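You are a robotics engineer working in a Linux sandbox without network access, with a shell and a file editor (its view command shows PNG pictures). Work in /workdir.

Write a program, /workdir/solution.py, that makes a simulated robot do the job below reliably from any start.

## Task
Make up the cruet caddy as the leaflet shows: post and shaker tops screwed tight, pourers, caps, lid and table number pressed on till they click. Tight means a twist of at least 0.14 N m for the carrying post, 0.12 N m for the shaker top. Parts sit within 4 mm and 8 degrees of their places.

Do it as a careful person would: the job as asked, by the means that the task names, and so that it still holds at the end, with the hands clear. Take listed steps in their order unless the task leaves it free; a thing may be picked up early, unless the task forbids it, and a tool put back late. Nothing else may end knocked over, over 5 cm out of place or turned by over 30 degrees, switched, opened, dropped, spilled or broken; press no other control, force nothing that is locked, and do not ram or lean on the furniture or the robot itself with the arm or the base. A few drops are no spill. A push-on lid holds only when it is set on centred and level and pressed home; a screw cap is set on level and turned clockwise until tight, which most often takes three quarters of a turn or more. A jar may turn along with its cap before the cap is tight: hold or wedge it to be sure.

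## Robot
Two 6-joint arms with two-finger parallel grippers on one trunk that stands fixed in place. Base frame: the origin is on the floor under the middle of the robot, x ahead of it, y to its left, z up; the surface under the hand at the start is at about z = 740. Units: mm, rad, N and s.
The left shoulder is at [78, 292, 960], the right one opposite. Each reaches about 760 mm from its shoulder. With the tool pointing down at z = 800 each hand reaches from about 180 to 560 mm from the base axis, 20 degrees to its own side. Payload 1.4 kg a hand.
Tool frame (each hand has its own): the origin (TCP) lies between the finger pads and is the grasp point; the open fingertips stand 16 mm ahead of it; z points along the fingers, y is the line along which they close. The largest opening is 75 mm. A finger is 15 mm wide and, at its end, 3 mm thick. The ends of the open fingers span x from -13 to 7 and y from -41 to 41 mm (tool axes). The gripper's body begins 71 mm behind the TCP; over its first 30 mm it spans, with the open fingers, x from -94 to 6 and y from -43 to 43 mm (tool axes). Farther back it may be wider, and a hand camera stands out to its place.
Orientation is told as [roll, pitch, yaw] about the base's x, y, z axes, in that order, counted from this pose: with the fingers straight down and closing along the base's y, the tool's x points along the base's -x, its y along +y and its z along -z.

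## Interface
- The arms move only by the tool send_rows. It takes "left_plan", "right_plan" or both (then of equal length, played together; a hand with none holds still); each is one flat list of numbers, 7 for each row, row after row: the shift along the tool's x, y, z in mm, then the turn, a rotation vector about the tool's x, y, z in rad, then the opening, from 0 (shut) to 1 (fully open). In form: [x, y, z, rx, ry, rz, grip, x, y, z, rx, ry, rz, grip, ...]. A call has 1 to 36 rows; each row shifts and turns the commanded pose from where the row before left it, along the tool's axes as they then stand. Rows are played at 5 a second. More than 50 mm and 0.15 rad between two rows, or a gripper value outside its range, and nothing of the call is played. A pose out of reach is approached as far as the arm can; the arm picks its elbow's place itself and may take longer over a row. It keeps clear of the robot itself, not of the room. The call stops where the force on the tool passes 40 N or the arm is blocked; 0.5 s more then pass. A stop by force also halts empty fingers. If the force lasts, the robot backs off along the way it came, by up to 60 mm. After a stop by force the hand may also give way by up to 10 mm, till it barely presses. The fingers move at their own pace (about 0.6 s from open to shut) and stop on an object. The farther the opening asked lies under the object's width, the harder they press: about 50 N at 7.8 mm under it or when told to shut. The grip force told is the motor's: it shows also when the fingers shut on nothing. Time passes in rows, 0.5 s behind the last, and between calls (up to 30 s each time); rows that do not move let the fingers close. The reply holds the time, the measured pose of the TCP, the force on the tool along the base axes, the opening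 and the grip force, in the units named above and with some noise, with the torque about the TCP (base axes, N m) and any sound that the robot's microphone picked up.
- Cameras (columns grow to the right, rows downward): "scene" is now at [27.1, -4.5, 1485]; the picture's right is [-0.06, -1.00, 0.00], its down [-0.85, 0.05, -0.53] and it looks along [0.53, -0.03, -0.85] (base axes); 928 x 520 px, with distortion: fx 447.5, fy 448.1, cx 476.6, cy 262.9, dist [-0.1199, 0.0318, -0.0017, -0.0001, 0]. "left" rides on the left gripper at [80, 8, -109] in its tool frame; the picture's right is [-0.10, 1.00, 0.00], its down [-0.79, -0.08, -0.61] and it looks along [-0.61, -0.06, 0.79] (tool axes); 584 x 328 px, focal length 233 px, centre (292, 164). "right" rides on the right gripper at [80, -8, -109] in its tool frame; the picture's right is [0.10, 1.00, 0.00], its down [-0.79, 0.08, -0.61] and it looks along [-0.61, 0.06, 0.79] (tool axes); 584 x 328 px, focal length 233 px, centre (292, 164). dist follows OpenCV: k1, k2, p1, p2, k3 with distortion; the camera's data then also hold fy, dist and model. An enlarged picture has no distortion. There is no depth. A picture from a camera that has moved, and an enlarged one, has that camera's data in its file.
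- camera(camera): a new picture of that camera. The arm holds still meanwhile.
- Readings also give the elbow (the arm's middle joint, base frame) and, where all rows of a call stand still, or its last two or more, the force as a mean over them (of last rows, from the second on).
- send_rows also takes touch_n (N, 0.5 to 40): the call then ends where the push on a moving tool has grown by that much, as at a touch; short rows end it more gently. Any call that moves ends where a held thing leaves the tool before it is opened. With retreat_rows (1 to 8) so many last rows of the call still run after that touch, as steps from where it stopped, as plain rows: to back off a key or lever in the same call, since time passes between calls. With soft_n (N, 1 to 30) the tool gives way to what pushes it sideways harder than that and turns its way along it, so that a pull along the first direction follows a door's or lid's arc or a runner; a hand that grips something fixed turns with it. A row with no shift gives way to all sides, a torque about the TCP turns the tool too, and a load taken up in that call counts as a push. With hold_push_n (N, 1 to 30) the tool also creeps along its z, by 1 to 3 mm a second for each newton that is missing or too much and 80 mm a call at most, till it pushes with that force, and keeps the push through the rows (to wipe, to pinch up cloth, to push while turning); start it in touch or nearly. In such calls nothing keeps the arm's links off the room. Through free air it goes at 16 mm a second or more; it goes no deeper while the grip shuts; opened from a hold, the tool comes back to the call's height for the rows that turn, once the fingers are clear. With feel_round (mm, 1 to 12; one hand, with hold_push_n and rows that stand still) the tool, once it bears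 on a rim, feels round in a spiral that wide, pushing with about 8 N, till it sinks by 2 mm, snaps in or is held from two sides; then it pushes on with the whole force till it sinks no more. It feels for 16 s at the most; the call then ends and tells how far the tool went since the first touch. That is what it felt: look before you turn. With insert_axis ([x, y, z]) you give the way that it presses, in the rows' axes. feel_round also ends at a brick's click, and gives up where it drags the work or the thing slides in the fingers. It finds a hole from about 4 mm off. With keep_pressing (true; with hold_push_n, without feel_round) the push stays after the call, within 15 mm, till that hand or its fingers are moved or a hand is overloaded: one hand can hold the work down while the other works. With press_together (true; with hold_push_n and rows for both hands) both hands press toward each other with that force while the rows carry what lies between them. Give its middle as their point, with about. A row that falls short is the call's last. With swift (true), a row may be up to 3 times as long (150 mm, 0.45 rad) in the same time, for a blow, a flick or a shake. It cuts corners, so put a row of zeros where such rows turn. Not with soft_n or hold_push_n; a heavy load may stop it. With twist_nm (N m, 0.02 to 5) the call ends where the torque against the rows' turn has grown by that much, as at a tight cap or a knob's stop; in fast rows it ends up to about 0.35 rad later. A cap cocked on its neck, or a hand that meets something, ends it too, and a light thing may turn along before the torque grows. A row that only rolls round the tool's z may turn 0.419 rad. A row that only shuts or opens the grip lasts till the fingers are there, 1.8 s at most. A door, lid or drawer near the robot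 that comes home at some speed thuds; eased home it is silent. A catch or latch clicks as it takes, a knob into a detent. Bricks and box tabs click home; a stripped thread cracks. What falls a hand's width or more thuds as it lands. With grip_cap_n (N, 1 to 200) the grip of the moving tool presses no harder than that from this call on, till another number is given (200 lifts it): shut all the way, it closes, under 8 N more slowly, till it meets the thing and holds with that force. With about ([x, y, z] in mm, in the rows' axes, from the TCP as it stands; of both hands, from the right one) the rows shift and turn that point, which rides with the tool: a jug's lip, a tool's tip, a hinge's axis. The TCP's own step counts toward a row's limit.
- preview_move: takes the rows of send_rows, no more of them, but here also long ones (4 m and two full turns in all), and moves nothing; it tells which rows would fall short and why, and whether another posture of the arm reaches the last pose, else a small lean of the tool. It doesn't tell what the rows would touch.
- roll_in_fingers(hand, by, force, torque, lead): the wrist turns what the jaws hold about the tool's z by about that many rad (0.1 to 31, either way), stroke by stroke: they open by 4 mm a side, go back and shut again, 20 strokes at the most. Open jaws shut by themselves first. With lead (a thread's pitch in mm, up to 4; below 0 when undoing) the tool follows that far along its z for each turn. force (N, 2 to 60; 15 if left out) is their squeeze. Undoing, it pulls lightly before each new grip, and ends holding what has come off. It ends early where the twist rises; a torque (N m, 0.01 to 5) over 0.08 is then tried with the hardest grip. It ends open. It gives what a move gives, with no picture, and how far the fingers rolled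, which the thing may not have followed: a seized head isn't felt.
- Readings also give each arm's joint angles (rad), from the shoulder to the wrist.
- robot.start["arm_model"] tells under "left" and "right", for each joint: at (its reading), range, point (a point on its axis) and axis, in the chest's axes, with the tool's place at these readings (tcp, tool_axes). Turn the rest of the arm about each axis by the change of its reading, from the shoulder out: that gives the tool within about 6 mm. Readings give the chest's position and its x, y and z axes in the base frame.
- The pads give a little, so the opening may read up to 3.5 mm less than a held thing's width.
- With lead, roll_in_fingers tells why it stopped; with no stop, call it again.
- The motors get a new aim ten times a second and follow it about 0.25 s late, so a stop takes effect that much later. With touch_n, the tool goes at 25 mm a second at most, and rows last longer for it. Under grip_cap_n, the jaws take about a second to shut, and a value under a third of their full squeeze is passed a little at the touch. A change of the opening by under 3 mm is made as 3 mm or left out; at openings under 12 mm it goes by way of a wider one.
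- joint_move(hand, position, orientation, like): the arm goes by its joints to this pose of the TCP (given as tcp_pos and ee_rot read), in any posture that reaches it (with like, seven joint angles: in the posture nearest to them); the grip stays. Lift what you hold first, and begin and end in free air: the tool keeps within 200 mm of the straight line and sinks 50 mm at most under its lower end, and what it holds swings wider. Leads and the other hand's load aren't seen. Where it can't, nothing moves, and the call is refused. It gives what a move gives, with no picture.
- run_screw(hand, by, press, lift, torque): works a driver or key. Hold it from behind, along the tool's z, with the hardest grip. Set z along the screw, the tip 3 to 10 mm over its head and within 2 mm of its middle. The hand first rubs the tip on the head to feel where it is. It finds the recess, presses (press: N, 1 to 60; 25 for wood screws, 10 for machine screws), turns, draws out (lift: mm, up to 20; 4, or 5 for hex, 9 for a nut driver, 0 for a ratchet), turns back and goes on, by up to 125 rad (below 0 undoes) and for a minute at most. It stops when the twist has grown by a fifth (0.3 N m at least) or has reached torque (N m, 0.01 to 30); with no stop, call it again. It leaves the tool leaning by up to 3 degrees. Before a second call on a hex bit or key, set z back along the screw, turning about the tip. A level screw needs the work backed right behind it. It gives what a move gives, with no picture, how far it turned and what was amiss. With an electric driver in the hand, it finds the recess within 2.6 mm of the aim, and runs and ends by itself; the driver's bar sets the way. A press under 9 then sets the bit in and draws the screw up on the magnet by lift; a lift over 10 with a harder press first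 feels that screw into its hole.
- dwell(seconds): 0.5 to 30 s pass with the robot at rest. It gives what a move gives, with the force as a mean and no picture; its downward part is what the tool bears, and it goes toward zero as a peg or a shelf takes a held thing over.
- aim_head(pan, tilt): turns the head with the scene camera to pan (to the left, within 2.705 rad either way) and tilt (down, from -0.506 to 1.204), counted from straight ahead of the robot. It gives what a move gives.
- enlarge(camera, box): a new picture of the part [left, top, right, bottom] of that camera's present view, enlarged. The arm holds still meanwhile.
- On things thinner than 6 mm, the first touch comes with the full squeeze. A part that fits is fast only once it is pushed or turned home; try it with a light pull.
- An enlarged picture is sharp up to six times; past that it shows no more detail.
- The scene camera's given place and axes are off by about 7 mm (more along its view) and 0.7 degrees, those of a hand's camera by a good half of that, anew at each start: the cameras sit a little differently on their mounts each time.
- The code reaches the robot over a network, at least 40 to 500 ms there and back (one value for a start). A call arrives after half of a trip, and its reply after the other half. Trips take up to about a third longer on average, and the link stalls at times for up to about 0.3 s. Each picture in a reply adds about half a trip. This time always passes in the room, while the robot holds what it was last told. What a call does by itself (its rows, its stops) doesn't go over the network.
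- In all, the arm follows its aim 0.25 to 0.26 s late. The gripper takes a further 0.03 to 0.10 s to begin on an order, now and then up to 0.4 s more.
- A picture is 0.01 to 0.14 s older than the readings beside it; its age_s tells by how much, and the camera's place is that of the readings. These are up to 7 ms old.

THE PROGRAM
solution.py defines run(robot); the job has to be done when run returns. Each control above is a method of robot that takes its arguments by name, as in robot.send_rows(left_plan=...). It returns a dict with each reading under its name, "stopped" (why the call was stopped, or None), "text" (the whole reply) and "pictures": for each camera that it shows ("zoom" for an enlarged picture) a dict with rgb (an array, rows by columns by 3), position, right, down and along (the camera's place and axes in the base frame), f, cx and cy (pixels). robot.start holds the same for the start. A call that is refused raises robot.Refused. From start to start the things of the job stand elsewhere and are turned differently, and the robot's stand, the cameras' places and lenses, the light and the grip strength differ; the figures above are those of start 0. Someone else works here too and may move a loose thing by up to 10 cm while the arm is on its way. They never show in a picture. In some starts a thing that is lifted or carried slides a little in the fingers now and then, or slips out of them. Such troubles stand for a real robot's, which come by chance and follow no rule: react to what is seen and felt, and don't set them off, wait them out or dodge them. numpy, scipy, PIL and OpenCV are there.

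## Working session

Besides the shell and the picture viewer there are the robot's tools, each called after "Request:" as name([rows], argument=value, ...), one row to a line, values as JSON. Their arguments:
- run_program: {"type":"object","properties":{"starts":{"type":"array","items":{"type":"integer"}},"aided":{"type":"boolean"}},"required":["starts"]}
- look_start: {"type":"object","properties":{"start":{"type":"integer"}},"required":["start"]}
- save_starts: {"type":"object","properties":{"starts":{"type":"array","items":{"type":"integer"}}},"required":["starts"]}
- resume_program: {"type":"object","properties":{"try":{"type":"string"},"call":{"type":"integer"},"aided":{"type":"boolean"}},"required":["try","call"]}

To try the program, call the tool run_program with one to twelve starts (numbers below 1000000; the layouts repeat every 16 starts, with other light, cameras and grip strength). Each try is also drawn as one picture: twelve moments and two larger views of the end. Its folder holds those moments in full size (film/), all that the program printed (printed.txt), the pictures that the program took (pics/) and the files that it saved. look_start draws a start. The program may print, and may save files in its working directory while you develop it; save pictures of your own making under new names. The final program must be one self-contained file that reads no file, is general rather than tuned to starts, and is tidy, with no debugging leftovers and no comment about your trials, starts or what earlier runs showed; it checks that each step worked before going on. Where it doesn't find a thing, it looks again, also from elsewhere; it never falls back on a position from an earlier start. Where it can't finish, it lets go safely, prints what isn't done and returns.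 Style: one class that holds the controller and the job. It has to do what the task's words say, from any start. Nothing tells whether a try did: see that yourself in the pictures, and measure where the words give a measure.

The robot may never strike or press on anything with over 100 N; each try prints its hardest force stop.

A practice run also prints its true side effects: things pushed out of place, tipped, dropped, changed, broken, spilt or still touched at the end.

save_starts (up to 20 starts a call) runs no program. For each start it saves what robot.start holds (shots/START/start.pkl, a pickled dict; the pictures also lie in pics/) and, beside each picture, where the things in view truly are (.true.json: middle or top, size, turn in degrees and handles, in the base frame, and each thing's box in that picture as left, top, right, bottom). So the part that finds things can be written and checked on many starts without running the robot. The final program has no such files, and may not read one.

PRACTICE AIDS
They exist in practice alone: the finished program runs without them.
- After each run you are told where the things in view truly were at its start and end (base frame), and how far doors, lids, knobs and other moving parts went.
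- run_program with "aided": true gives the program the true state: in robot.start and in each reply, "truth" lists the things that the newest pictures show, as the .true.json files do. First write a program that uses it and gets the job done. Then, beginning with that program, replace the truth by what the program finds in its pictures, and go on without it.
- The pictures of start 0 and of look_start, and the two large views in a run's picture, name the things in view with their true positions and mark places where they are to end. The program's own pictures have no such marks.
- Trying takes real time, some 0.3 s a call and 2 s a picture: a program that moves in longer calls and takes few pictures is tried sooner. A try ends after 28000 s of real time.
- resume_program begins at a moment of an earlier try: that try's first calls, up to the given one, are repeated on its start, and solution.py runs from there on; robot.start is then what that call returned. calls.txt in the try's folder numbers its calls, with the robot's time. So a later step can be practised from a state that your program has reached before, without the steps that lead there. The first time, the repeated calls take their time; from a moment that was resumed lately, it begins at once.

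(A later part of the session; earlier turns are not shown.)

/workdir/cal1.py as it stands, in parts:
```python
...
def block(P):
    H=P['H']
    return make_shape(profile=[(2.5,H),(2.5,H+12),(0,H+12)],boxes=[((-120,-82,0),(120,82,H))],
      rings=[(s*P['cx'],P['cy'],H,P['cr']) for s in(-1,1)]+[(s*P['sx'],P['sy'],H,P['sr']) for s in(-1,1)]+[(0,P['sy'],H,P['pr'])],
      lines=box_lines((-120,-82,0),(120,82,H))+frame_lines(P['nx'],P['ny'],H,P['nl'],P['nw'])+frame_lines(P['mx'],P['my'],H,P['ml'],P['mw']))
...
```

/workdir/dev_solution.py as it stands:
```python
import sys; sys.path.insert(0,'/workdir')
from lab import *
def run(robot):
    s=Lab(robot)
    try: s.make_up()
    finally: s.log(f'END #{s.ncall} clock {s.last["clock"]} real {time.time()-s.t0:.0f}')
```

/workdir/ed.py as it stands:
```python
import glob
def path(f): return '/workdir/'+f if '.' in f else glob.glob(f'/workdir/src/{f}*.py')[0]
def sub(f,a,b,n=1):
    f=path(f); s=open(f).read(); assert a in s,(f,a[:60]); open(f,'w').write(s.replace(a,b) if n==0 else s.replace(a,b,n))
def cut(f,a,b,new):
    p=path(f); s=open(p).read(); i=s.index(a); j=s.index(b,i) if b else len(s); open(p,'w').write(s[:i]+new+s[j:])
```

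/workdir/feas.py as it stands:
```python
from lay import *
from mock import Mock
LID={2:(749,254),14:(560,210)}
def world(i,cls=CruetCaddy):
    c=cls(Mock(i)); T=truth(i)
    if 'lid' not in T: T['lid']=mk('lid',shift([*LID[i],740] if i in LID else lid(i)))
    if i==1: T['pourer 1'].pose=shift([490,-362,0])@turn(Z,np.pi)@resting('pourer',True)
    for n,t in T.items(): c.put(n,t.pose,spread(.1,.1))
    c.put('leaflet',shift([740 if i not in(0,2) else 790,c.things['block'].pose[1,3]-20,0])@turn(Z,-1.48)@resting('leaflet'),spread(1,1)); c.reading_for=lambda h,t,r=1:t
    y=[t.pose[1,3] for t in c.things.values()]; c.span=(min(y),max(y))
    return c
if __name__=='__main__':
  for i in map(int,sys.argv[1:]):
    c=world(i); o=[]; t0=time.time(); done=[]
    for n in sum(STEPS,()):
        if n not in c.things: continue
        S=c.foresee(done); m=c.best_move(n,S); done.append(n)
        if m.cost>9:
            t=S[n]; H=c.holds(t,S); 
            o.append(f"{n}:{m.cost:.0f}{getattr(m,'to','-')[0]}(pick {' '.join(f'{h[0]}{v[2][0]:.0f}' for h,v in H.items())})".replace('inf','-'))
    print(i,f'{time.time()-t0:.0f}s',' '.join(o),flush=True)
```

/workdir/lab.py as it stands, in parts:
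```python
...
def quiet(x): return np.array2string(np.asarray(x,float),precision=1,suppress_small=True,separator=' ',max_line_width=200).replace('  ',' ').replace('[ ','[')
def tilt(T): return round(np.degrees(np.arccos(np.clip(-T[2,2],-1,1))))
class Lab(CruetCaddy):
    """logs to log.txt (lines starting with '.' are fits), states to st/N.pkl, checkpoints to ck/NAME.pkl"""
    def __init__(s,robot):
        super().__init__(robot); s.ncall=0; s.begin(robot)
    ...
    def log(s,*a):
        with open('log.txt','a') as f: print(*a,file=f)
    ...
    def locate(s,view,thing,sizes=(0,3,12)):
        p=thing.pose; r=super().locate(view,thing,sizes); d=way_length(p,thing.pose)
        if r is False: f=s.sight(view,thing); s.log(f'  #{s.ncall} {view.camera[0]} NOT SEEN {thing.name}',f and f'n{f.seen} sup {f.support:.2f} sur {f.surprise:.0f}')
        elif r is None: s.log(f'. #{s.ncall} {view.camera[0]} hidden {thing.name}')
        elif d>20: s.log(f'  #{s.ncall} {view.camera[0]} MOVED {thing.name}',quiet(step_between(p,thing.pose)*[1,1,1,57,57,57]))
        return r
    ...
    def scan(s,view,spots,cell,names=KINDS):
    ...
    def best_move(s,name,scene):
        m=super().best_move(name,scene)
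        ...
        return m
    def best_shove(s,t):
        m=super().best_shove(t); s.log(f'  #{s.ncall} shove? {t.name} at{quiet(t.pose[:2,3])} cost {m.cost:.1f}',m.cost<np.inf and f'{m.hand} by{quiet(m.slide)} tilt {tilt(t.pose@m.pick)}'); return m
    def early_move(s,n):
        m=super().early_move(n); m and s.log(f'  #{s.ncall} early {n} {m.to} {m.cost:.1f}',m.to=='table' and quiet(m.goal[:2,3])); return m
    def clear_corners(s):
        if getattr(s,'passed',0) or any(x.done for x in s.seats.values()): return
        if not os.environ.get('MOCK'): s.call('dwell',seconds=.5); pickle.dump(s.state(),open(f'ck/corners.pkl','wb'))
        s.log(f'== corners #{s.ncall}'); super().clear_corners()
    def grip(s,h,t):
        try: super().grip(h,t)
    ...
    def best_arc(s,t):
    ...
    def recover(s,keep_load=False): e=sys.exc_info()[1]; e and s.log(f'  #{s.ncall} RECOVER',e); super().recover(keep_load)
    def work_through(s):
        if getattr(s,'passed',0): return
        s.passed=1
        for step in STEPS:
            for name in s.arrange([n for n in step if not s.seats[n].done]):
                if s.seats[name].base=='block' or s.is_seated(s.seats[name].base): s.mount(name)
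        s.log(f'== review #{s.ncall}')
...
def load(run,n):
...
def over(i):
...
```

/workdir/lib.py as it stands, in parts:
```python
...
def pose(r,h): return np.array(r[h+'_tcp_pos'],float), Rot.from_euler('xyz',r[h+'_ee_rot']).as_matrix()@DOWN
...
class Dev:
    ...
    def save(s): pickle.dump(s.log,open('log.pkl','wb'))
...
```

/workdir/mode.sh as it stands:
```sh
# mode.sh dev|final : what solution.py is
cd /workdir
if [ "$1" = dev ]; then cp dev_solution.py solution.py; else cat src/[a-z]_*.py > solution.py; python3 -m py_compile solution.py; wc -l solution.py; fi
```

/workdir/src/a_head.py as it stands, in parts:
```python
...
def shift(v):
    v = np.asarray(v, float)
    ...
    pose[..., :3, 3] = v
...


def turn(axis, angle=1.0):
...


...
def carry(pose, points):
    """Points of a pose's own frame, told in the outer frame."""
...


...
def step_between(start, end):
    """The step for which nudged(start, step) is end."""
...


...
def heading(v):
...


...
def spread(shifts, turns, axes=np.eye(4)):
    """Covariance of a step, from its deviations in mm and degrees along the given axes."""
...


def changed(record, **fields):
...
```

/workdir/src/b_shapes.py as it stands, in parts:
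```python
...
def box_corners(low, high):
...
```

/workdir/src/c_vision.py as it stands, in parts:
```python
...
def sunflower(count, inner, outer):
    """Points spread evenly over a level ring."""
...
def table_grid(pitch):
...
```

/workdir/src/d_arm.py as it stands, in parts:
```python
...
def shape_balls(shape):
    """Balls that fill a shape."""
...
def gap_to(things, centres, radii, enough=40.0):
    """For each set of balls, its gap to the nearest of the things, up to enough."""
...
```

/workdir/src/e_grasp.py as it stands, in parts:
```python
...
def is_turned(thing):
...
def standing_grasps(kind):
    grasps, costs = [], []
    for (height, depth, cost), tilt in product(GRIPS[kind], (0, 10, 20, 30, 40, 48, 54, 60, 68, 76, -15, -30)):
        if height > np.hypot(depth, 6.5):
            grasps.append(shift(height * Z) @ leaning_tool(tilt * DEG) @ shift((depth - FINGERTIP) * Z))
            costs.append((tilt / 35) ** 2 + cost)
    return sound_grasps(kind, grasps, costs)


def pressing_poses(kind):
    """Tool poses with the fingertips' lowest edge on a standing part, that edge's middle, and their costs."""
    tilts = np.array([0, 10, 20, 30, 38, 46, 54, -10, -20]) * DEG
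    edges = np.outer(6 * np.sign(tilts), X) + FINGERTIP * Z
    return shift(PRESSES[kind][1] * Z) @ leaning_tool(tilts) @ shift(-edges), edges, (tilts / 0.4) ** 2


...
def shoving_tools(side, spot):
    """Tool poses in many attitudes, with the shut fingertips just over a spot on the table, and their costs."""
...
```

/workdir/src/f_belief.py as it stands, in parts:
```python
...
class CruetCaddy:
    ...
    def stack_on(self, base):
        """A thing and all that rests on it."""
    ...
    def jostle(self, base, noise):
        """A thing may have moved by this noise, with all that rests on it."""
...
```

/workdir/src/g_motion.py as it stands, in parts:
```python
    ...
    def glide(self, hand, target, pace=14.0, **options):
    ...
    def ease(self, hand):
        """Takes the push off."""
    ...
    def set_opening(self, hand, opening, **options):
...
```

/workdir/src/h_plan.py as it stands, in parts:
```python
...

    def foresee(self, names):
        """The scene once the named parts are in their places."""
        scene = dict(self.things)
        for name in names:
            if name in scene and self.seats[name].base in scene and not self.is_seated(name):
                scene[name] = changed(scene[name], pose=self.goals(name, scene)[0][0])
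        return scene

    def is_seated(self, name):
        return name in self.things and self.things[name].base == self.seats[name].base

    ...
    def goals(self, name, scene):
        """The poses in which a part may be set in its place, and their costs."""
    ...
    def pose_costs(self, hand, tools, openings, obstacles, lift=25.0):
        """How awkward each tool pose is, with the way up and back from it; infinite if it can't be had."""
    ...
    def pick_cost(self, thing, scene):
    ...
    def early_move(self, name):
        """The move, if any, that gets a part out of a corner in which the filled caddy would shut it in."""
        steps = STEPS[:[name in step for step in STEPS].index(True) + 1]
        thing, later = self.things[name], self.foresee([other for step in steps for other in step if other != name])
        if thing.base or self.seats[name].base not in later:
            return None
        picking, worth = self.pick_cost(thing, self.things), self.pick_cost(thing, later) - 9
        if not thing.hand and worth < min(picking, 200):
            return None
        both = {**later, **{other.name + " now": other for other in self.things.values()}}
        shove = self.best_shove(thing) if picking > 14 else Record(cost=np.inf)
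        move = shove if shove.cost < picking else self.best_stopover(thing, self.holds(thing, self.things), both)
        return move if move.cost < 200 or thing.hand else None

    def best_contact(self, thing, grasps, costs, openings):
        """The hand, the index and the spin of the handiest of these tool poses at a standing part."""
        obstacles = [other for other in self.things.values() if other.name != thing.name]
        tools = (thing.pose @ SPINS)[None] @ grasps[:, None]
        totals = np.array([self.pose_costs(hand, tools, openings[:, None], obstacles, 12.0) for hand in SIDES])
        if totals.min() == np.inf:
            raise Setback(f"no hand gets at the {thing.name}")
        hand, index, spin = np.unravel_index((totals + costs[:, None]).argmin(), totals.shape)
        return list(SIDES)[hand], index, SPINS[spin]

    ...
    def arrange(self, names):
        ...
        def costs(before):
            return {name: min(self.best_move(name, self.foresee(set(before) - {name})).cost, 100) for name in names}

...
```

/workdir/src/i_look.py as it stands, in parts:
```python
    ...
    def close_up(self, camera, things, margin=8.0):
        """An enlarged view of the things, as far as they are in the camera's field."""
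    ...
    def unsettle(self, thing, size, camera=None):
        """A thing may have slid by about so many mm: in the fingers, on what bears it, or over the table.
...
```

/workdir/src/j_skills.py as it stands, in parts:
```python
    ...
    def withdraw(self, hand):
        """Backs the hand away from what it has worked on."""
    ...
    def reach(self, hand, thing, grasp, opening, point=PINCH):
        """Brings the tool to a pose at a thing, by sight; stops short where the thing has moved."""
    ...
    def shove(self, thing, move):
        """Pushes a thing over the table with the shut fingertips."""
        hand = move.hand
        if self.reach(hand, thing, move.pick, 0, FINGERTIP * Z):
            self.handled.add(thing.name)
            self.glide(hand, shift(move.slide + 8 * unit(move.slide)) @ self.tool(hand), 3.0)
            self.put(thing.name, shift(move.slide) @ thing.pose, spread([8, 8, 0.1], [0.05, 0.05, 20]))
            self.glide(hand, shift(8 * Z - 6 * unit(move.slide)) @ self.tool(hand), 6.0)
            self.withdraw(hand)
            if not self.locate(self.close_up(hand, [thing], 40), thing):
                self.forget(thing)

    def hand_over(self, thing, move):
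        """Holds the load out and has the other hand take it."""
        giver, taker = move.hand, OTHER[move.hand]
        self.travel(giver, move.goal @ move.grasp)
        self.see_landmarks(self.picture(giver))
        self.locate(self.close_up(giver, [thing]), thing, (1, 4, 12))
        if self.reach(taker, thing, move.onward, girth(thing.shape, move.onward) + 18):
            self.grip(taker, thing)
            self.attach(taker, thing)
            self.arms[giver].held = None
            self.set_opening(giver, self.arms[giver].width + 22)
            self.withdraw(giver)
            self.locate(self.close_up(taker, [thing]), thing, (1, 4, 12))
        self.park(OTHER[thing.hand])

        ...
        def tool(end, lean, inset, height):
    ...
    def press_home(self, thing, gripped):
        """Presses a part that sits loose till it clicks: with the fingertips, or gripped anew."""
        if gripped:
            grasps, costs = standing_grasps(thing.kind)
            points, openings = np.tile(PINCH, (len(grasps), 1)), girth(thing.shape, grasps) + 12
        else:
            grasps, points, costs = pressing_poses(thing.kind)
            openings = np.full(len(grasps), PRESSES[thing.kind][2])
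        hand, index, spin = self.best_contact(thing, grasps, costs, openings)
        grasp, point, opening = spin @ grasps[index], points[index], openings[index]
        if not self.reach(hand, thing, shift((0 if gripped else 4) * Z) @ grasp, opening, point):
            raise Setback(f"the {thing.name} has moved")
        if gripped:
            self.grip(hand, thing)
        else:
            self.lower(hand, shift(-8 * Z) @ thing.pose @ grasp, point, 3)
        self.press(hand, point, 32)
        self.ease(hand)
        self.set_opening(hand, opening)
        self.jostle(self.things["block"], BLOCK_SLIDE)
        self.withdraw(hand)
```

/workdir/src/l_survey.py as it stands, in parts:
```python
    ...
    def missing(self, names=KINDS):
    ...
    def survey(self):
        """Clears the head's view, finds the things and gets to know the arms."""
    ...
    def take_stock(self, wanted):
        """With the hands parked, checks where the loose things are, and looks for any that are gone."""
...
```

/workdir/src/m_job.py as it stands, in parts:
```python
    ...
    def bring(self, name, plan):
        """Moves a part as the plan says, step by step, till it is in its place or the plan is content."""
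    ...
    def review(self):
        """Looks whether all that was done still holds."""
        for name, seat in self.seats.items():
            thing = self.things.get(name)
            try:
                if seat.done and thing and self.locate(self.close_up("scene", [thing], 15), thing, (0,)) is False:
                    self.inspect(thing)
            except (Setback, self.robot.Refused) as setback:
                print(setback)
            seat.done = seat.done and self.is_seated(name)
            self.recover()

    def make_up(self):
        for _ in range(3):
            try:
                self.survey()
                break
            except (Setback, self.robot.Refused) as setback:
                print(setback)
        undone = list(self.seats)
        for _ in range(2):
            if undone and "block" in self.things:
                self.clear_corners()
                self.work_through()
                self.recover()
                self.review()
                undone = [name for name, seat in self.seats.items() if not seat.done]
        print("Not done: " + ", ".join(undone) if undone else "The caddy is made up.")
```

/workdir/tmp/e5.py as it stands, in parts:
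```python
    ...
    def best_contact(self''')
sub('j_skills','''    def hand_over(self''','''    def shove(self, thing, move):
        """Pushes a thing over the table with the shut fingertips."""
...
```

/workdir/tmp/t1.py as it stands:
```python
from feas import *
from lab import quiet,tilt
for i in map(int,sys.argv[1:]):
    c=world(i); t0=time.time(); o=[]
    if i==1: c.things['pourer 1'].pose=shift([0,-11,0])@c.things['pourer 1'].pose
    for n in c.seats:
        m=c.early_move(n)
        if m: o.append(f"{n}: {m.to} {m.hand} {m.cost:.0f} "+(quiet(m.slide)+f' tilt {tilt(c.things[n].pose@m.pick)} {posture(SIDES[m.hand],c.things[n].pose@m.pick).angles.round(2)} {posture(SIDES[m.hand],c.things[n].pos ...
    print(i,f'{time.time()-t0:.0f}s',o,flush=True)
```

```bash
cd /workdir && sed -i 's/m=c.early_move(n)/m=n in c.things and c.early_move(n)/' tmp/t1.py && cat > tmp/t2.py <<'EOF'
from feas import *
from lab import quiet,tilt
s=world(8); thing=s.things['cap 1']; print(thing.pose[:3,3], s.things['cap 2'].pose[:3,3], s.things['leaflet'].pose[:3,3])
others = [other for other in s.things.values() if other is not thing]
balls, middle = shape_balls(thing.shape), carry(thing.pose, thing.shape.middle)
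centres=carry(thing.pose, balls[:, :3])
for way, length in product((turn(Z, heading(thing.pose[:3, 2])) @ SPINS[::3])[:, :3, 0], (35, 65, 100)):
    gaps = gap_to(others, centres + np.linspace(0, length + 15, 12)[:, None, None] * way, balls[:, 3])
    after=s.pick_cost(changed(thing, pose=shift(length * way) @ thing.pose), s.things)
    behind = np.max((middle - centres) @ way + balls[:, 3]) + 13
    o=''
    for hand in SIDES:
        tools, costs = shoving_tools(SIDES[hand], np.array([*(middle - behind * way)[:2], TABLE]))
        along = s.pose_costs(hand, shift(np.outer([0.3, 0.7, 1], (length + 8) * way))[:, None] @ tools, 0.0, others, 0.0).max(0)
        st=s.pose_costs(hand, tools, 0.0, s.things.values(), 15.0)
        o+=f' {hand[0]} start {st.min():.0f} along {along.min():.0f} both {np.maximum(st,along).min():.0f}'
    print(quiet(way*length),f'gap {gaps.min():.0f} after {after:.0f}',o)
EOF
./py tmp/t2.py; ./py tmp/t1.py 3 4 5 6 7
```

```text
[706.   7. 747.] [ 683.6  -121.77  747.  ] [740.  39. 740.]
[-35. -0.  0.] gap 20 after inf  l start inf along 14 both inf r start inf along inf both inf
[-65. -0.  0.] gap -9 after inf  l start inf along inf both inf r start inf along inf both inf
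[-100.  -0.  0.] gap -14 after inf  l start inf along inf both inf r start inf along inf both inf
[-30.3 -17.5  0. ] gap 23 after 18  l start inf along inf both inf r start inf along inf both inf
[-56.3 -32.5  0. ] gap -5 after inf  l start inf along inf both inf r start inf along inf both inf
[-86.6 -50.  0. ] gap -14 after inf  l start inf along inf both inf r start inf along inf both inf
[-17.5 -30.3  0. ] gap 36 after inf  l start 7 along inf both inf r start inf along inf both inf
[-32.5 -56.3  0. ] gap 26 after inf  l start 7 along 32 both inf r start inf along inf both inf
[-50. -86.6  0. ] gap 21 after inf  l start 7 along inf both inf r start inf along inf both inf
[-0. -35.  0.] gap 36 after inf  l start 7 along inf both inf r start inf along 20 both inf
[-0. -65.  0.] gap 36 after inf  l start 7 along inf both inf r start inf along inf both inf
[-0. -100.  0.] gap 3 after inf  l start 7 along inf both inf r start inf along inf both inf
[17.5 -30.3  0. ] gap 15 after inf  l start 6 along inf both inf r start 28 along 16 both inf
[32.5 -56.3  0. ] gap 4 after inf  l start 6 along inf both inf r start 28 along 32 both inf
[50. -86.6  0. ] gap -9 after inf  l start 6 along inf both inf r start 28 along inf both inf
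[30.3 -17.5  0. ] gap -3 after inf  l start 5 along inf both inf r start 20 along inf both inf
[56.3 -32.5  0. ] gap -9 after inf  l start 5 along inf both inf r start 20 along inf both inf
[86.6 -50.  0. ] gap -7 after inf  l start 5 along inf both inf r start 20 along inf both inf
[35. 0. 0.] gap -9 after inf  l start 4 along inf both inf r start 7 along inf both inf
[65. 0. 0.] gap -8 after inf  l start 4 along inf both inf r start 7 along inf both inf
[100.  0.  0.] gap -7 after inf  l start 4 along inf both inf r start 7 along inf both inf
[30.3 17.5 0. ] gap -7 after inf  l start 7 along inf both inf r start 7 along inf both inf
[56.3 32.5 0. ] gap -7 after inf  l start 7 along inf both inf r start 7 along inf both inf
[86.6 50.  0. ] gap -8 after inf  l start 7 along inf both inf r start 7 along inf both inf
[17.5 30.3 0. ] gap 8 after inf  l start 23 along inf both inf r start 12 along inf both inf
[32.5 56.3 0. ] gap -7 after inf  l start 23 along inf both inf r start 12 along inf both inf
[50. 86.6 0. ] gap -9 after inf  l start 23 along inf both inf r start 12 along inf both inf
[0. 35. 0.] gap 32 after inf  l start 16 along inf both inf r start 23 along inf both inf
[0. 65. 0.] gap 20 after inf  l start 16 along inf both inf r start 23 along inf both inf
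[0. 100.  0.] gap -11 after inf  l start 16 along inf both inf r start 23 along inf both inf
[-17.5 30.3  0. ] gap 36 after inf  l start inf along inf both inf r start 15 along inf both inf
[-32.5 56.3  0. ] gap 33 after 7  l start inf along 8 both inf r start 15 along inf both inf
[-50.  86.6  0. ] gap 19 after 9  l start inf along 15 both inf r start 15 along inf both inf
[-30.3 17.5  0. ] gap 31 after inf  l start inf along 14 both inf r start inf along inf both inf
[-56.3 32.5  0. ] gap 8 after 19  l start inf along inf both inf r start inf along inf both inf
[-86.6 50.  0. ] gap -14 after inf  l start inf along inf both inf r start inf along inf both inf
3 2s []
4 2s []
5 2s []
6 2s []
7 2s []
```

```bash
cd /workdir && cat > tmp/t2.py <<'EOF'
from feas import *
from lab import quiet,tilt
s=world(8); cap=s.things['cap 1']; thing=s.things['block']
others = [other for other in s.things.values() if other is not thing]
balls, middle = shape_balls(thing.shape), carry(thing.pose, thing.shape.middle)
centres=carry(thing.pose, balls[:, :3])
for way, length in product(SPINS[::3][:, :3, 0], (35, 65, 100)):
    gaps = gap_to(others, centres + np.linspace(0, length + 15, 12)[:, None, None] * way, balls[:, 3])
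    S={**s.things,'block':changed(thing, pose=shift(length * way) @ thing.pose)}
    after=s.pick_cost(cap,S)
    if after<np.inf or gaps.min()>0: print(quiet(way*length),f'gap {gaps.min():.0f} after {after:.0f}', f'{s.best_move("menu",S).cost:.0f} {s.best_move("napkins",S).cost:.0f}')
S={k:v for k,v in s.things.items() if k!='block'}; print(s.pick_cost(cap,S))
S={k:v for k,v in s.things.items() if k not in('block','holder','menu')}; print(s.pick_cost(cap,S))
S={k:v for k,v in s.things.items() if k not in('block','holder','menu','leaflet')}; print(s.pick_cost(cap,S))
EOF
./py tmp/t2.py; ls runs/009_start8 runs/008_start8; ./py - <<'EOF'
import pickle
from PIL import Image
p=pickle.load(open('/workdir/shots/8/start.pkl','rb'))['pictures']['scene']['rgb']
Image.fromarray(p).crop((280,60,700,300)).resize((1260,720),Image.LANCZOS).save('/workdir/tmp/a.png')
EOF
```

```text
[35. 0. 0.] gap 9 after inf 5 7
[30.3 17.5 0. ] gap 11 after inf 5 7
[17.5 30.3 0. ] gap 12 after inf 5 6
[50. 86.6 0. ] gap -16 after 25 7 13
[0. 35. 0.] gap 3 after 29 5 5
[0. 65. 0.] gap -19 after 25 5 5
[0. 100.  0.] gap -19 after 25 5 5
[-17.5 30.3  0. ] gap 5 after 41 5 5
[-32.5 56.3  0. ] gap -23 after 25 5 5
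[-50.  86.6  0. ] gap -26 after 25 5 4
[-30.3 17.5  0. ] gap 20 after inf 5 5
[-56.3 32.5  0. ] gap 1 after 25 5 4
[-86.6 50.  0. ] gap -21 after 18 4 5
[-35.  0.  0.] gap 3 after inf 5 5
[-65.  0.  0.] gap -12 after 35 5 5
[-100.  0.  0.] gap -16 after 14 4 3
[-30.3 -17.5  0. ] gap 6 after inf 5 5
[-56.3 -32.5  0. ] gap -14 after 35 5 4
[-86.6 -50.  0. ] gap -16 after 14 3 2
[-17.5 -30.3  0. ] gap 0 after inf 5 6
[-50. -86.6  0. ] gap -18 after 35 5 4
[-0. -100.  0.] gap -22 after 40 5 7
[30.3 -17.5  0. ] gap 7 after inf 5 7
13.742646998829436
13.742646998829436
13.742646998829436
runs/008_start8:
calls.txt
film
film.png
printed.txt
solution.py

runs/009_start8:
calls.txt
film
film.png
log.pkl
printed.txt
solution.py
```

View /workdir/tmp/a.png

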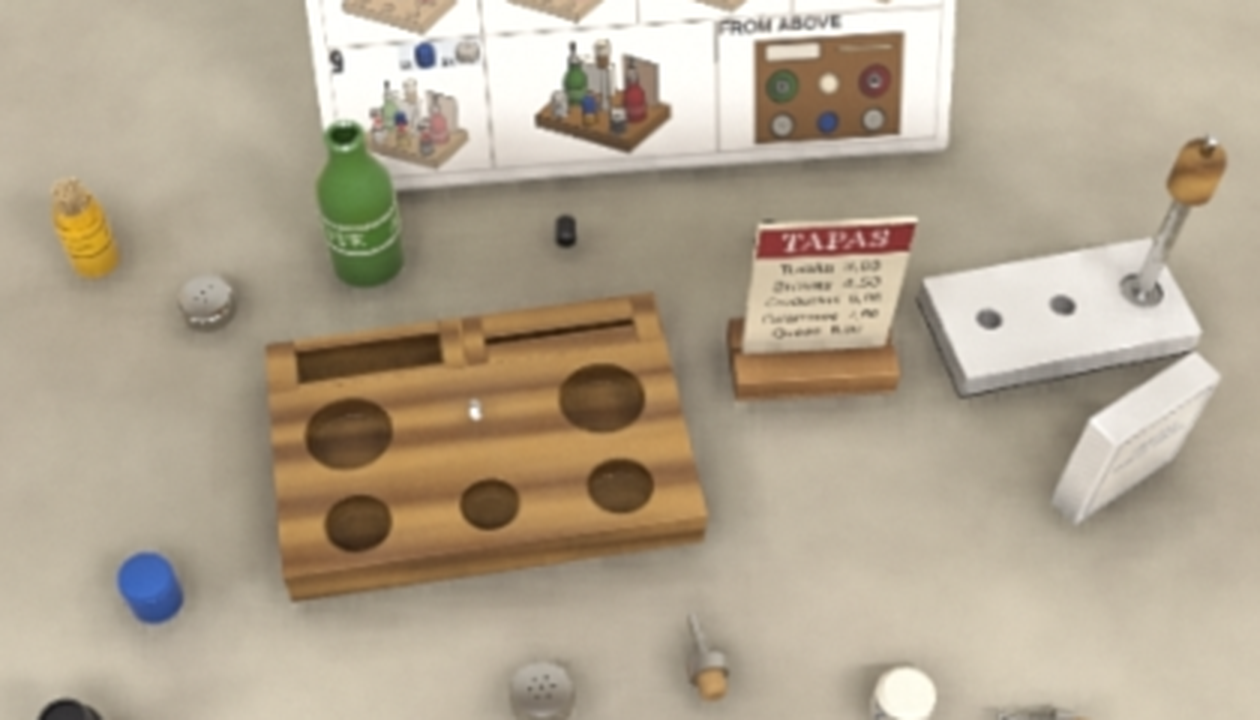

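```bash
cd /workdir && cat > tmp/e6.py <<'EOF'
from ed import *
cut('h_plan','    def foresee(self','    def is_seated','''    def foresee(self, names, scene):
        """The scene once the named parts are in their places."""
        scene = dict(scene)
        for name in names:
            if name in scene and self.seats[name].base in scene and not self.is_seated(name):
                scene[name] = changed(scene[name], pose=self.goals(name, scene)[0][0])
        return scene

    def at_turn_of(self, name, scene):
        """The scene when a part is the last of its step that is left."""
        steps = STEPS[:[name in step for step in STEPS].index(True) + 1]
        return self.foresee([other for step in steps for other in step if other != name], scene)

''')
sub('h_plan','self.foresee(set(before) - {name})','self.foresee(set(before) - {name}, self.things)')
sub('h_plan','''        steps = STEPS[:[name in step for step in STEPS].index(True) + 1]
        thing, later = self.things[name], self.foresee([other for step in steps for other in step if other != name])
''','''        thing, later = self.things[name], self.at_turn_of(name, self.things)
''')
sub('h_plan','''    def best_contact(self''','''    def trouble(self, name, scene):
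        """What it will cost to bring a part to its place, in its turn or by setting it aside early."""
        cost = self.best_move(name, self.at_turn_of(name, scene)).cost
        return min(cost, 70, self.pick_cost(scene[name], scene) + 15 if is_turned(scene[name]) else np.inf)

    def best_drag(self, block):
        """The slide of the empty block, if any, that makes the hardest parts much easier to bring."""
        others = [other for other in self.things.values() if other is not block]
        names = [name for name, seat in self.seats.items() if name in self.things and seat.base in self.things]
        hard = {name: cost for name in names for cost in [self.trouble(name, self.things)] if cost > 15}
        balls, best, least = shape_balls(block.shape), None, sum(hard.values()) - 8
        corners = box_corners(*block.shape.boxes[0])
        centres, radii = carry(block.pose, np.concatenate([balls[:, :3], corners])), np.r_[balls[:, 3], np.zeros(8)]
        for slide in sunflower(70, 25, 100) if hard else ():
            gaps = gap_to(others, centres + np.outer(np.linspace(0, 1, 8), slide)[:, None], radii)
            if gaps.min() > min(gaps[0] - 1, 8):
                scene = {**self.things, "block": changed(block, pose=shift(slide) @ block.pose)}
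                cost = sum(self.trouble(name, scene) for name in hard) + np.linalg.norm(slide) / 30 + 4 - gaps[-1] / 10
                best, least = (slide, cost) if cost < least else (best, least)
        return best

    def best_contact(self''')
sub('feas.py','c.foresee(done)','c.foresee(done,c.things)')
EOF
./py tmp/e6.py; cat > tmp/t2.py <<'EOF'
from feas import *
from lab import quiet,tilt
for i in map(int,sys.argv[1:]):
    s=world(i); t0=time.time(); b=s.things['block']; d=s.best_drag(b); t1=time.time()-t0
    N=[n for n in s.seats if n in s.things]
    A={n:s.trouble(n,s.things) for n in N}
    if d is None: print(i,f'{t1:.0f}s',{n:round(c) for n,c in A.items() if c>12},flush=True); continue
    S={**s.things,'block':changed(b,pose=shift(d)@b.pose)}; B={n:s.trouble(n,S) for n in N}
    print(i,f'{t1:.0f}s',quiet(d),{n:(round(A[n]),round(B[n])) for n in N if max(A[n],B[n])>9},flush=True)
EOF
(./py tmp/t2.py 0 1 2 3 4 5 6 7 > tmp/f0.txt 2>&1 & ./py tmp/t2.py 8 9 10 11 12 13 14 15 > tmp/f1.txt 2>&1; wait; cat tmp/f0.txt tmp/f1.txt)
```

```text
0 5s {'pourer 2': 14}
1 6s {}
2 6s {'cap 2': 13}
3 6s {}
4 8s {'menu': 15}
5 17s {'cap 1': 16}
6 27s {'pourer 1': 30}
7 7s {}
8 13s [-49.4 34.3  0. ] {'menu': (22, 6), 'cap 1': (70, 32), 'cap 2': (11, 11)}
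9 6s {}
10 22s [-41.1 -23.8  0. ] {'menu': (32, 8), 'napkins': (22, 5), 'pourer 2': (12, 11), 'cap 1': (10, 10), 'cap 2': (2, 12)}
11 7s {}
12 6s {}
13 15s [-18.3 -35.2  0. ] {'pourer 2': (23, 23), 'top 2': (16, 2)}
14 6s {}
15 3s {}
```

```bash
cd /workdir && cat > tmp/e7.py <<'EOF'
from ed import *
sub('e_grasp','''def pressing_poses(kind):
    """Tool poses with the fingertips' lowest edge on a standing part, that edge's middle, and their costs."""''','''def pressing_poses(height):
    """Tool poses with the fingertips' lowest edge at a height on a part's axis, that edge's middle, and their costs."""''')
sub('e_grasp','shift(PRESSES[kind][1] * Z)','shift(height * Z)')
sub('j_skills','pressing_poses(thing.kind)','pressing_poses(PRESSES[thing.kind][1])')
sub('j_skills','self.best_contact(thing, grasps, costs, openings)','self.best_contact(thing, thing.pose[None], grasps, costs, openings)')
cut('h_plan','    def best_contact(self','        if totals.min() == np.inf','''    def best_contact(self, thing, poses, grasps, costs, openings):
        """The hand, the index and the spin of the grasp of a standing thing that is handiest in all these poses."""
        obstacles = [other for other in self.things.values() if other.name != thing.name]
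        tools = poses[:, None, None] @ SPINS @ grasps[:, None]
        totals = np.array([self.pose_costs(hand, tools, openings[:, None], obstacles, 12.0).max(0) for hand in SIDES])
''')
sub('j_skills','''            self.put(thing.name, shift(move.slide) @ thing.pose, spread([8, 8, 0.1], [0.05, 0.05, 20]))
''','''            thing.pose = shift(move.slide) @ thing.pose
            self.unsettle(thing, 8)
''')
sub('j_skills','''    def hand_over(self''','''    def drag(self, block, slide):
        """Draws the empty block over the table by its stud."""
        stud, (grasps, _, costs) = shift(self.seats["post"].place * [1, 1, 0]), pressing_poses(BLOCK_TOP + 2.5)
        ends = shift([0 * slide, slide]) @ block.pose @ stud
        hand, index, spin = self.best_contact(block, ends, grasps, costs, np.full(len(grasps), 26.0))
        if self.reach(hand, block, stud @ spin @ grasps[index], 26.0):
            self.grip(hand, block)
            start = self.tool(hand)
            self.glide(hand, shift(slide) @ start, 4.0)
            self.ease(hand)
            block.pose = shift((self.tool(hand) - start)[:3, 3] * [1, 1, 0]) @ block.pose
            self.jostle(block, spread([4, 4, 0], [0, 0, 5]))
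            self.set_opening(hand, 26.0)
            self.withdraw(hand)
        self.take_stock(["block"])

    def hand_over(self''')
cut('m_job','    def clear_corners','    def work_through','''    def attempt(self, step, *arguments):
        """Takes a step and tells whether it worked; if not, it says why and recovers."""
        try:
            step(*arguments)
            return True
        except (Setback, self.robot.Refused) as setback:
            print(setback)
            self.recover()
            return False

    def clear_corners(self):
        """Moves the empty block, and parts that the filled caddy would shut in, so that the hands get at everything."""
        block = self.things["block"]
        slide = self.best_drag(block) if len(self.stack_on(block)) == 1 else None
        if slide is not None:
            self.attempt(self.drag, block, slide)
        for name in self.seats:
            for _ in range(3):
                if name not in self.things or not self.early_move(name) or self.attempt(self.bring, name, self.early_move):
                    break

''')
cut('m_job','''            try:
                if seat.done and thing''','''            seat.done = seat.done''','''            if seat.done and thing and self.locate(self.close_up("scene", [thing], 15), thing, (0,)) is False:
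                self.attempt(self.inspect, thing)
''')
cut('m_job','''        for _ in range(3):
            try:
                self.survey()''','''        undone = list''','''        for _ in range(3):
            if self.attempt(self.survey):
                break
''')
sub('lab.py','''    def early_move(s,n):''','''    def best_drag(s,b): d=super().best_drag(b); s.log(f'  #{s.ncall} drag',d is not None and quiet(d)); return d
    def drag(s,b,d): a=b.pose; super().drag(b,d); s.log(f'  #{s.ncall} dragged',quiet(step_between(a,s.things['block'].pose)*[1,1,1,57,57,57]))
    def early_move(s,n):''')
EOF
./py tmp/e7.py; bash mode.sh dev; time bash tmp/mm.sh 8 13; grep -E 'drag|early|shove|RECOV|move (cap|menu|top)' tmp/mk8/log8.txt tmp/mk13/log13.txt | cut -c1-150
```

```text
8 1118 1292 100 []
left 190deg/10; left 160deg/40; right 150deg/48; 0
13 1102 1273 99 []
right 195deg/10; right 160deg/40; left 155deg/40; 0
tmp/mk8/log8.txt:  #0 drag [-49.4 34.3  0. ]
tmp/mk8/log8.txt:  #14 dragged [-51.4 35.8  0.  0.  0.  0. ]
tmp/mk8/log8.txt:  #187 move menu cost 5.6 right place  from[592. -144.] tilt 75 z106
tmp/mk8/log8.txt:  #197 move menu cost 1.0 right place  
tmp/mk8/log8.txt:  #552 shove? cap 1 at[706.  7.] cost 55.3 right by[-17.5 30.3  0. ] tilt 58
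tmp/mk8/log8.txt:  #552 move cap 1 cost 26.8 right place  from[706.  7.] tilt 53 z17
tmp/mk8/log8.txt:  #561 move cap 1 cost 2.1 right place  
tmp/mk8/log8.txt:  #617 move cap 2 cost 11.1 right table [436.5 -152.1] from[683.6 -121.8] tilt 50 z8
tmp/mk8/log8.txt:  #627 move cap 2 cost 7.9 right table [436.5 -152.1] 
tmp/mk8/log8.txt:  #643 move cap 2 cost 1.7 right place  from[435.9 -151.8] tilt 0 z10
tmp/mk8/log8.txt:  #652 move cap 2 cost 1.2 right place  
tmp/mk8/log8.txt:  #846 move top 1 cost 1.3 left place  from[365. 22.] tilt 0 z14
tmp/mk8/log8.txt:  #856 move top 1 cost 1.3 left place  
tmp/mk8/log8.txt:  #948 move top 2 cost 2.3 left place  from[643. 236.] tilt 30 z13
tmp/mk8/log8.txt:  #958 move top 2 cost 1.4 left place  
tmp/mk13/log13.txt:  #0 drag [-18.3 -35.2  0. ]
tmp/mk13/log13.txt:  #14 dragged [-17.9 -35.  0.  0.  0.  0. ]
tmp/mk13/log13.txt:  #187 move menu cost 6.4 right place  from[597. -193.] tilt 46 z104
tmp/mk13/log13.txt:  #197 move menu cost 0.3 right place  
tmp/mk13/log13.txt:  #487 shove? pourer 2 at[637.6 -62.9] cost 18.5 right by[-19.  62.2  0. ] tilt 35
tmp/mk13/log13.txt:  #555 move cap 1 cost 3.0 right place  from[451.3 -199.3] tilt 20 z9
tmp/mk13/log13.txt:  #564 move cap 1 cost 2.3 right place  
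tmp/mk13/log13.txt:  #623 move cap 2 cost 2.6 right place  from[566.7 -279.3] tilt 30 z9
tmp/mk13/log13.txt:  #633 move cap 2 cost 1.7 right place  
tmp/mk13/log13.txt:  #830 move top 1 cost 1.3 right place  from[306. -47.] tilt 0 z13
tmp/mk13/log13.txt:  #839 move top 1 cost 1.3 right place  
tmp/mk13/log13.txt:  #933 move top 2 cost 2.3 left place  from[582. 76.] tilt 30 z13
tmp/mk13/log13.txt:  #942 move top 2 cost 1.4 left place  
real	1m40.372s
user	3m17.013s
sys	0m1.168s
```

```bash
cd /workdir && tail -3 runs/038_start47/log.txt runs/038_start42/log.txt; tail -2 runs/038_start47/calls.txt | cut -c1-200; grep -A8 'shove' tmp/mk13/log13.txt | cut -c1-150; free -m; cat dev_solution.py
```

```text
24 56.5 s send_rows
25 56.8 s camera
  #487 shove? pourer 2 at[637.6 -62.9] cost 18.5 right by[-19.  62.2  0. ] tilt 35
  #487 move pourer 2 cost 22.8 right place  from[637.6 -62.9] tilt 46 z17
  #497 move pourer 2 cost 5.2 right place  
  #508 witness at 271 angle 70
  #523 lowered left -0.5 F[0, 0, 0] off[-0.1 -0.2 -2.5] 0deg tilt 44
  #526 pressed 1: peak 0 went[2.6 0.1 1.4]
  #532 inspected pourer 2 off[0. -0. 0.] 0deg 
  #547 lowered left -0.5 F[0, 0, 0]  tilt 10
  #548 pressed 1: peak 0 went[-0.3 0.1 1.8]
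               total        used        free      shared  buff/cache   available
Mem:            3984         328        3399          13         490        3656
Swap:              0           0           0
import sys; sys.path.insert(0,'/workdir')
from lab import *
def run(robot):
    s=Lab(robot)
    try: s.make_up()
    finally: s.log(f'END #{s.ncall} clock {s.last["clock"]} real {time.time()-s.t0:.0f}')
tail: option used in invalid context -- 3
```

```bash
cd /workdir && for i in 47 42; do tail -n 3 runs/038_start$i/log.txt; tail -n 2 runs/038_start$i/calls.txt; done; cat > tmp/t3.py <<'EOF'
from lab import *
import resource
mem=lambda:resource.getrusage(0).ru_maxrss//1024
print('import',mem())
s,v,T=over(17); print('loaded',mem(),v.rgb.shape)
t=time.time(); s.scan(v,table_grid(100),100); print('scan',mem(),s.missing(),time.time()-t)
from feas import world
c=world(10); c.best_move('napkins',c.things); print('plan',mem()); c.best_move('pourer 2',c.things); print('plan',mem()); c.best_arc(c.things['salt']); print('arc',mem()); c.best_shove(c.things['cap 1']); print('shove',mem())
EOF
./py tmp/t3.py
```

```text
  #13 scan scene: found most missing ['pourer 2']
  #22 scan scene: found [] missing ['pourer 2']
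. #23 l left fingers: n64 sup 0.97 sur 2 size - d[-1.9 -3.7 -2.3 -0.  0.2 -0.2]
24 56.5 s send_rows
25 56.8 s camera
. #13 s pot: n181 sup 0.81 sur 1 size - d[-3.1 -0.4 0.7 -0.  0.1 -3.9]
. #13 s pepper: n191 sup 0.84 sur 1 size - d[0.8 -2.6 -0.2 0.1 -0. -3.2]
. #13 s lid: n81 sup 0.83 sur 2 size - d[6.3 4.3 -6.  0.1 -0.1 -0.1]
12 11.2 s enlarge
13 11.5 s enlarge
import 85
loaded 153 (1082, 3367, 3)
scan 426 [] 78.90321040153503
plan 426
plan 426
arc 426
shove 426
```

Request:
run_program(starts=[24,58,49,38], aided=true)

```text
start 24: the program ran to its end; ended at 2580 s after 1603 calls; force stops 0; side effects: none; picture: runs/047_start24/film.png
truly, at the start (base frame, mm): cruet caddy block middle [528.0, 59.0, 761.0], turned -82.0 degrees; ceramic oil cruet middle [682.0, 136.0, 796.0], turned -145.0 degrees; ceramic vinegar cruet middle [555.0, 490.0, 796.0], turned 79.0 degrees; salt shaker middle [447.0, 471.0, 771.0], turned -145.0 degrees; pepper shaker middle [329.0, 265.0, 771.0], turned 127.0 degrees; toothpick pot middle [688.0, 317.0, 774.0], turned -129.0 degrees; napkin pack middle [504.0, -321.0, 782.0], turned -57.0 degrees; tapas menu middle [591.0, -145.0, 806.0], turned -87.0 degrees; carrying post middle [634.0, -359.0, 818.0], turned -77.0 degrees; table number middle [356.0, -173.0, 752.0], turned -32.0 degrees; steel pourer middle [386.0, -66.0, 751.0], turned 11.0 degrees; pourer cap middle [697.0, 6.0, 747.0], turned -180.0 degrees; steel pourer middle [339.0, -249.0, 751.0], turned 76.0 degrees; pourer cap middle [691.0, -126.0, 747.0], turned -21.0 degrees; shaker top middle [365.0, 22.0, 749.0], turned -143.0 degrees; shaker top middle [643.0, 236.0, 749.0], turned 19.0 degrees
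truly, at the end (base frame, mm): cruet caddy block middle [484.0, 90.0, 761.0], turned -71.0 degrees; ceramic oil cruet middle [469.0, 163.0, 808.0], turned -116.0 degrees; ceramic vinegar cruet middle [516.0, 22.0, 808.0], turned 168.0 degrees; salt shaker middle [408.0, 141.0, 783.0], turned 140.0 degrees; pepper shaker middle [457.0, 2.0, 783.0], turned -36.0 degrees; toothpick pot middle [434.0, 72.0, 786.0], turned -154.0 degrees; napkin pack middle [524.0, 164.0, 794.0], turned -71.0 degrees; tapas menu middle [566.0, 56.0, 814.0], turned -71.0 degrees; carrying post middle [492.0, 93.0, 844.0], turned -32.0 degrees; table number middle [492.0, 93.0, 919.0], turned -7.0 degrees; steel pourer middle [516.0, 22.0, 878.0], turned -149.0 degrees; pourer cap middle [516.0, 22.0, 901.0], turned -88.0 degrees; steel pourer middle [468.0, 163.0, 878.0], turned -131.0 degrees; pourer cap middle [468.0, 163.0, 901.0], turned -146.0 degrees; shaker top middle [457.0, 2.0, 811.0], turned -176.0 degrees; shaker top middle [408.0, 141.0, 811.0], turned -22.0 degrees
The caddy is made up.

start 58: the program ran to its end; ended at 2124 s after 1600 calls; force stops 0; side effects: none; picture: runs/047_start58/film.png
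truly, at the start (base frame, mm): cruet caddy block middle [556.0, 156.0, 761.0], turned -86.0 degrees; ceramic oil cruet middle [343.0, 206.0, 796.0], turned 112.0 degrees; ceramic vinegar cruet middle [501.0, 407.0, 796.0], turned 120.0 degrees; salt shaker middle [386.0, 386.0, 771.0], turned -127.0 degrees; pepper shaker middle [459.0, 607.0, 771.0], turned 117.0 degrees; toothpick pot middle [505.0, 509.0, 774.0], turned -149.0 degrees; napkin pack middle [431.0, -140.0, 782.0], turned 40.0 degrees; tapas menu middle [594.0, -45.0, 806.0], turned -81.0 degrees; carrying post middle [567.0, -256.0, 818.0], turned -87.0 degrees; table number middle [292.0, -214.0, 752.0], turned 79.0 degrees; steel pourer middle [477.0, -63.0, 751.0], turned -178.0 degrees; pourer cap middle [714.0, -316.0, 747.0], turned 24.0 degrees; pourer cap middle [412.0, 108.0, 747.0], turned -27.0 degrees; shaker top middle [365.0, 483.0, 749.0], turned -166.0 degrees; shaker top middle [620.0, 352.0, 749.0], turned 90.0 degrees; toothpick pot lid middle [675.0, 475.0, 755.0], turned 80.0 degrees
truly, at the end (base frame, mm): cruet caddy block middle [529.0, 140.0, 761.0], turned -96.0 degrees; ceramic oil cruet middle [546.0, 213.0, 808.0], turned 129.0 degrees; ceramic vinegar cruet middle [529.0, 64.0, 808.0], turned -119.0 degrees; salt shaker middle [484.0, 221.0, 783.0], turned -77.0 degrees; pepper shaker middle [467.0, 70.0, 783.0], turned 180.0 degrees; toothpick pot middle [477.0, 145.0, 786.0], turned 165.0 degrees; napkin pack middle [597.0, 191.0, 794.0], turned -96.0 degrees; tapas menu middle [584.0, 77.0, 814.0], turned -97.0 degrees; carrying post middle [537.0, 139.0, 844.0], turned -57.0 degrees; table number middle [537.0, 139.0, 919.0], turned 132.0 degrees; steel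 pourer middle [546.0, 213.0, 878.0], turned 107.0 degrees; pourer cap middle [546.0, 213.0, 901.0], turned 158.0 degrees; steel pourer middle [529.0, 64.0, 878.0], turned 154.0 degrees; pourer cap middle [529.0, 64.0, 901.0], turned 169.0 degrees; shaker top middle [484.0, 221.0, 811.0], turned -65.0 degrees; shaker top middle [467.0, 70.0, 811.0], turned 55.0 degrees
pourer 2: the pourer 2 does not sit in its place
The caddy is made up.

start 49: the program ran to its end; ended at 1853 s after 1452 calls; force stops 1, the hardest at 42 N; side effects: none; picture: runs/047_start49/film.png
truly, at the start (base frame, mm): cruet caddy block middle [465.0, -90.0, 761.0], turned -90.0 degrees; ceramic oil cruet middle [321.0, 214.0, 796.0], turned 82.0 degrees; ceramic vinegar cruet middle [612.0, 109.0, 796.0], turned 114.0 degrees; salt shaker middle [590.0, 366.0, 771.0], turned -164.0 degrees; pepper shaker middle [610.0, -124.0, 771.0], turned 136.0 degrees; toothpick pot middle [441.0, 285.0, 774.0], turned 79.0 degrees; napkin pack middle [402.0, -445.0, 782.0], turned 172.0 degrees; tapas menu middle [646.0, -272.0, 806.0], turned -91.0 degrees; carrying post middle [501.0, -520.0, 818.0], turned -90.0 degrees; table number middle [250.0, -516.0, 752.0], turned -31.0 degrees; steel pourer middle [488.0, -372.0, 751.0], turned 89.0 degrees; pourer cap middle [658.0, -378.0, 747.0], turned -135.0 degrees; steel pourer middle [329.0, -163.0, 751.0], turned 149.0 degrees; pourer cap middle [487.0, -289.0, 747.0], turned -96.0 degrees; shaker top middle [291.0, 48.0, 749.0], turned -55.0 degrees; shaker top middle [562.0, 247.0, 749.0], turned -179.0 degrees
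truly, at the end (base frame, mm): cruet caddy block middle [463.0, -90.0, 761.0], turned -89.0 degrees; ceramic oil cruet middle [470.0, -16.0, 808.0], turned 104.0 degrees; ceramic vinegar cruet middle [473.0, -164.0, 808.0], turned 113.0 degrees; salt shaker middle [409.0, -15.0, 783.0], turned -65.0 degrees; pepper shaker middle [408.0, -165.0, 783.0], turned 43.0 degrees; toothpick pot middle [409.0, -92.0, 786.0], turned 48.0 degrees; napkin pack middle [523.0, -33.0, 794.0], turned -89.0 degrees; tapas menu middle [524.0, -148.0, 814.0], turned -89.0 degrees; carrying post middle [471.0, -90.0, 844.0], turned 112.0 degrees; table number middle [471.0, -90.0, 919.0], turned 72.0 degrees; steel pourer middle [473.0, -164.0, 878.0], turned -76.0 degrees; pourer cap middle [473.0, -164.0, 901.0], turned -93.0 degrees; steel pourer middle [470.0, -16.0, 878.0], turned -152.0 degrees; pourer cap middle [470.0, -15.0, 902.0], turned -131.0 degrees; shaker top middle [408.0, -165.0, 811.0], turned -34.0 degrees; shaker top middle [409.0, -15.0, 811.0], turned -54.0 degrees
cap 1: the cap 1 is not where it was
cap 1: the cap 1 does not sit in its place
The caddy is made up.

start 38: the program ran to its end; ended at 6890 s after 1580 calls; force stops 3, the hardest at 40 N; side effects: none; picture: runs/047_start38/film.png
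truly, at the start (base frame, mm): cruet caddy block middle [471.0, 55.0, 761.0], turned -95.0 degrees; ceramic oil cruet middle [537.0, 281.0, 796.0], turned 42.0 degrees; ceramic vinegar cruet middle [435.0, 466.0, 796.0], turned -70.0 degrees; salt shaker middle [314.0, 261.0, 771.0], turned 142.0 degrees; pepper shaker middle [614.0, 384.0, 771.0], turned 83.0 degrees; toothpick pot middle [605.0, 135.0, 774.0], turned 21.0 degrees; napkin pack middle [341.0, -347.0, 782.0], turned -171.0 degrees; tapas menu middle [655.0, -107.0, 806.0], turned -104.0 degrees; carrying post middle [566.0, -353.0, 818.0], turned -88.0 degrees; table number middle [479.0, -162.0, 752.0], turned -10.0 degrees; steel pourer middle [760.0, -226.0, 751.0], turned 147.0 degrees; pourer cap middle [389.0, -439.0, 747.0], turned 161.0 degrees; steel pourer middle [572.0, -155.0, 751.0], turned 88.0 degrees; pourer cap middle [491.0, -440.0, 747.0], turned 117.0 degrees; shaker top middle [672.0, 74.0, 749.0], turned -112.0 degrees; shaker top middle [413.0, 288.0, 749.0], turned -89.0 degrees
truly, at the end (base frame, mm): cruet caddy block middle [416.0, -6.0, 761.0], turned -95.0 degrees; ceramic oil cruet middle [432.0, 66.0, 808.0], turned -175.0 degrees; ceramic vinegar cruet middle [418.0, -82.0, 808.0], turned -145.0 degrees; salt shaker middle [370.0, 72.0, 783.0], turned -86.0 degrees; pepper shaker middle [354.0, -75.0, 783.0], turned 38.0 degrees; toothpick pot middle [363.0, -3.0, 786.0], turned -12.0 degrees; napkin pack middle [341.0, -333.0, 782.0], turned 178.0 degrees; tapas menu middle [655.0, -107.0, 806.0], turned -104.0 degrees; carrying post middle [572.0, -360.0, 819.0], turned -86.0 degrees; table number middle [479.0, -162.0, 752.0], turned -10.0 degrees; steel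 pourer middle [760.0, -226.0, 751.0], turned 147.0 degrees; pourer cap middle [389.0, -439.0, 747.0], turned 161.0 degrees; steel pourer middle [572.0, -155.0, 751.0], turned 88.0 degrees; pourer cap middle [491.0, -440.0, 747.0], turned 117.0 degrees; shaker top middle [354.0, -75.0, 811.0], turned -147.0 degrees; shaker top middle [370.0, 72.0, 817.0], turned 44.0 degrees
r the right arm
no free way for the right arm
no free way for the right arm
no free way for the right arm
no free way for the right arm
no free way for the right arm
no free way for the right arm
no free way for the right arm
no free way for the right arm
no free way for the right arm
no free way for the right arm
no free way for the right arm
no free way for the right arm
no free way for the right arm
no free way for the right arm
no free way for the right arm
no free way for the right arm
no free way for the right arm
no free way for the right arm
no free way for the right arm
no free way for the right arm
no free way for the right arm
no free way for the right arm
no free way for the right arm
no free way for the right arm
no free way for the right arm
no free way for the right arm
no free way for the right arm
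no free way for the right arm
no free way for the right arm
no free way for the right arm
no free way for the right arm
no free way for the right arm
no free way for the right arm
no free way for the right arm
no free way for the right arm
no free way for the right arm
no free way for the right arm
no free way for the right arm
no free way for the right arm
no free way for the right arm
no free way for the right arm
no free way for the right arm
no free way for the right arm
no free way for the right arm
no free way for the right arm
no free way for the right arm
no free way for the right arm
no free way for the right arm
no free way for the right arm
no free way for the right arm
no free way for the right arm
no free way for the right arm
no free way for the right arm
no free way for the right arm
no free way for the right arm
no free way for the right arm
no free way for the right arm
no free way for the right arm
no free way for the right arm
no free way for the right arm
no free way for the right arm
no free way for the right arm
no free way for the right arm
no free way for the right arm
no free way for the right arm
no free way for the right arm
no free way for the right arm
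no free way for the right arm
no free way for the right arm
no free way for the right arm
no free way for the right arm
no free way for the right arm
no free way for the right arm
no free way for the right arm
no free way for the right arm
no free way for the right arm
no free way for the right arm
no free way for the right arm
no free way for the right arm
no free way for the right arm
Not done: post, number, menu, napkins, pourer 1, pourer 2, cap 1, cap 2, top 2, lid
```

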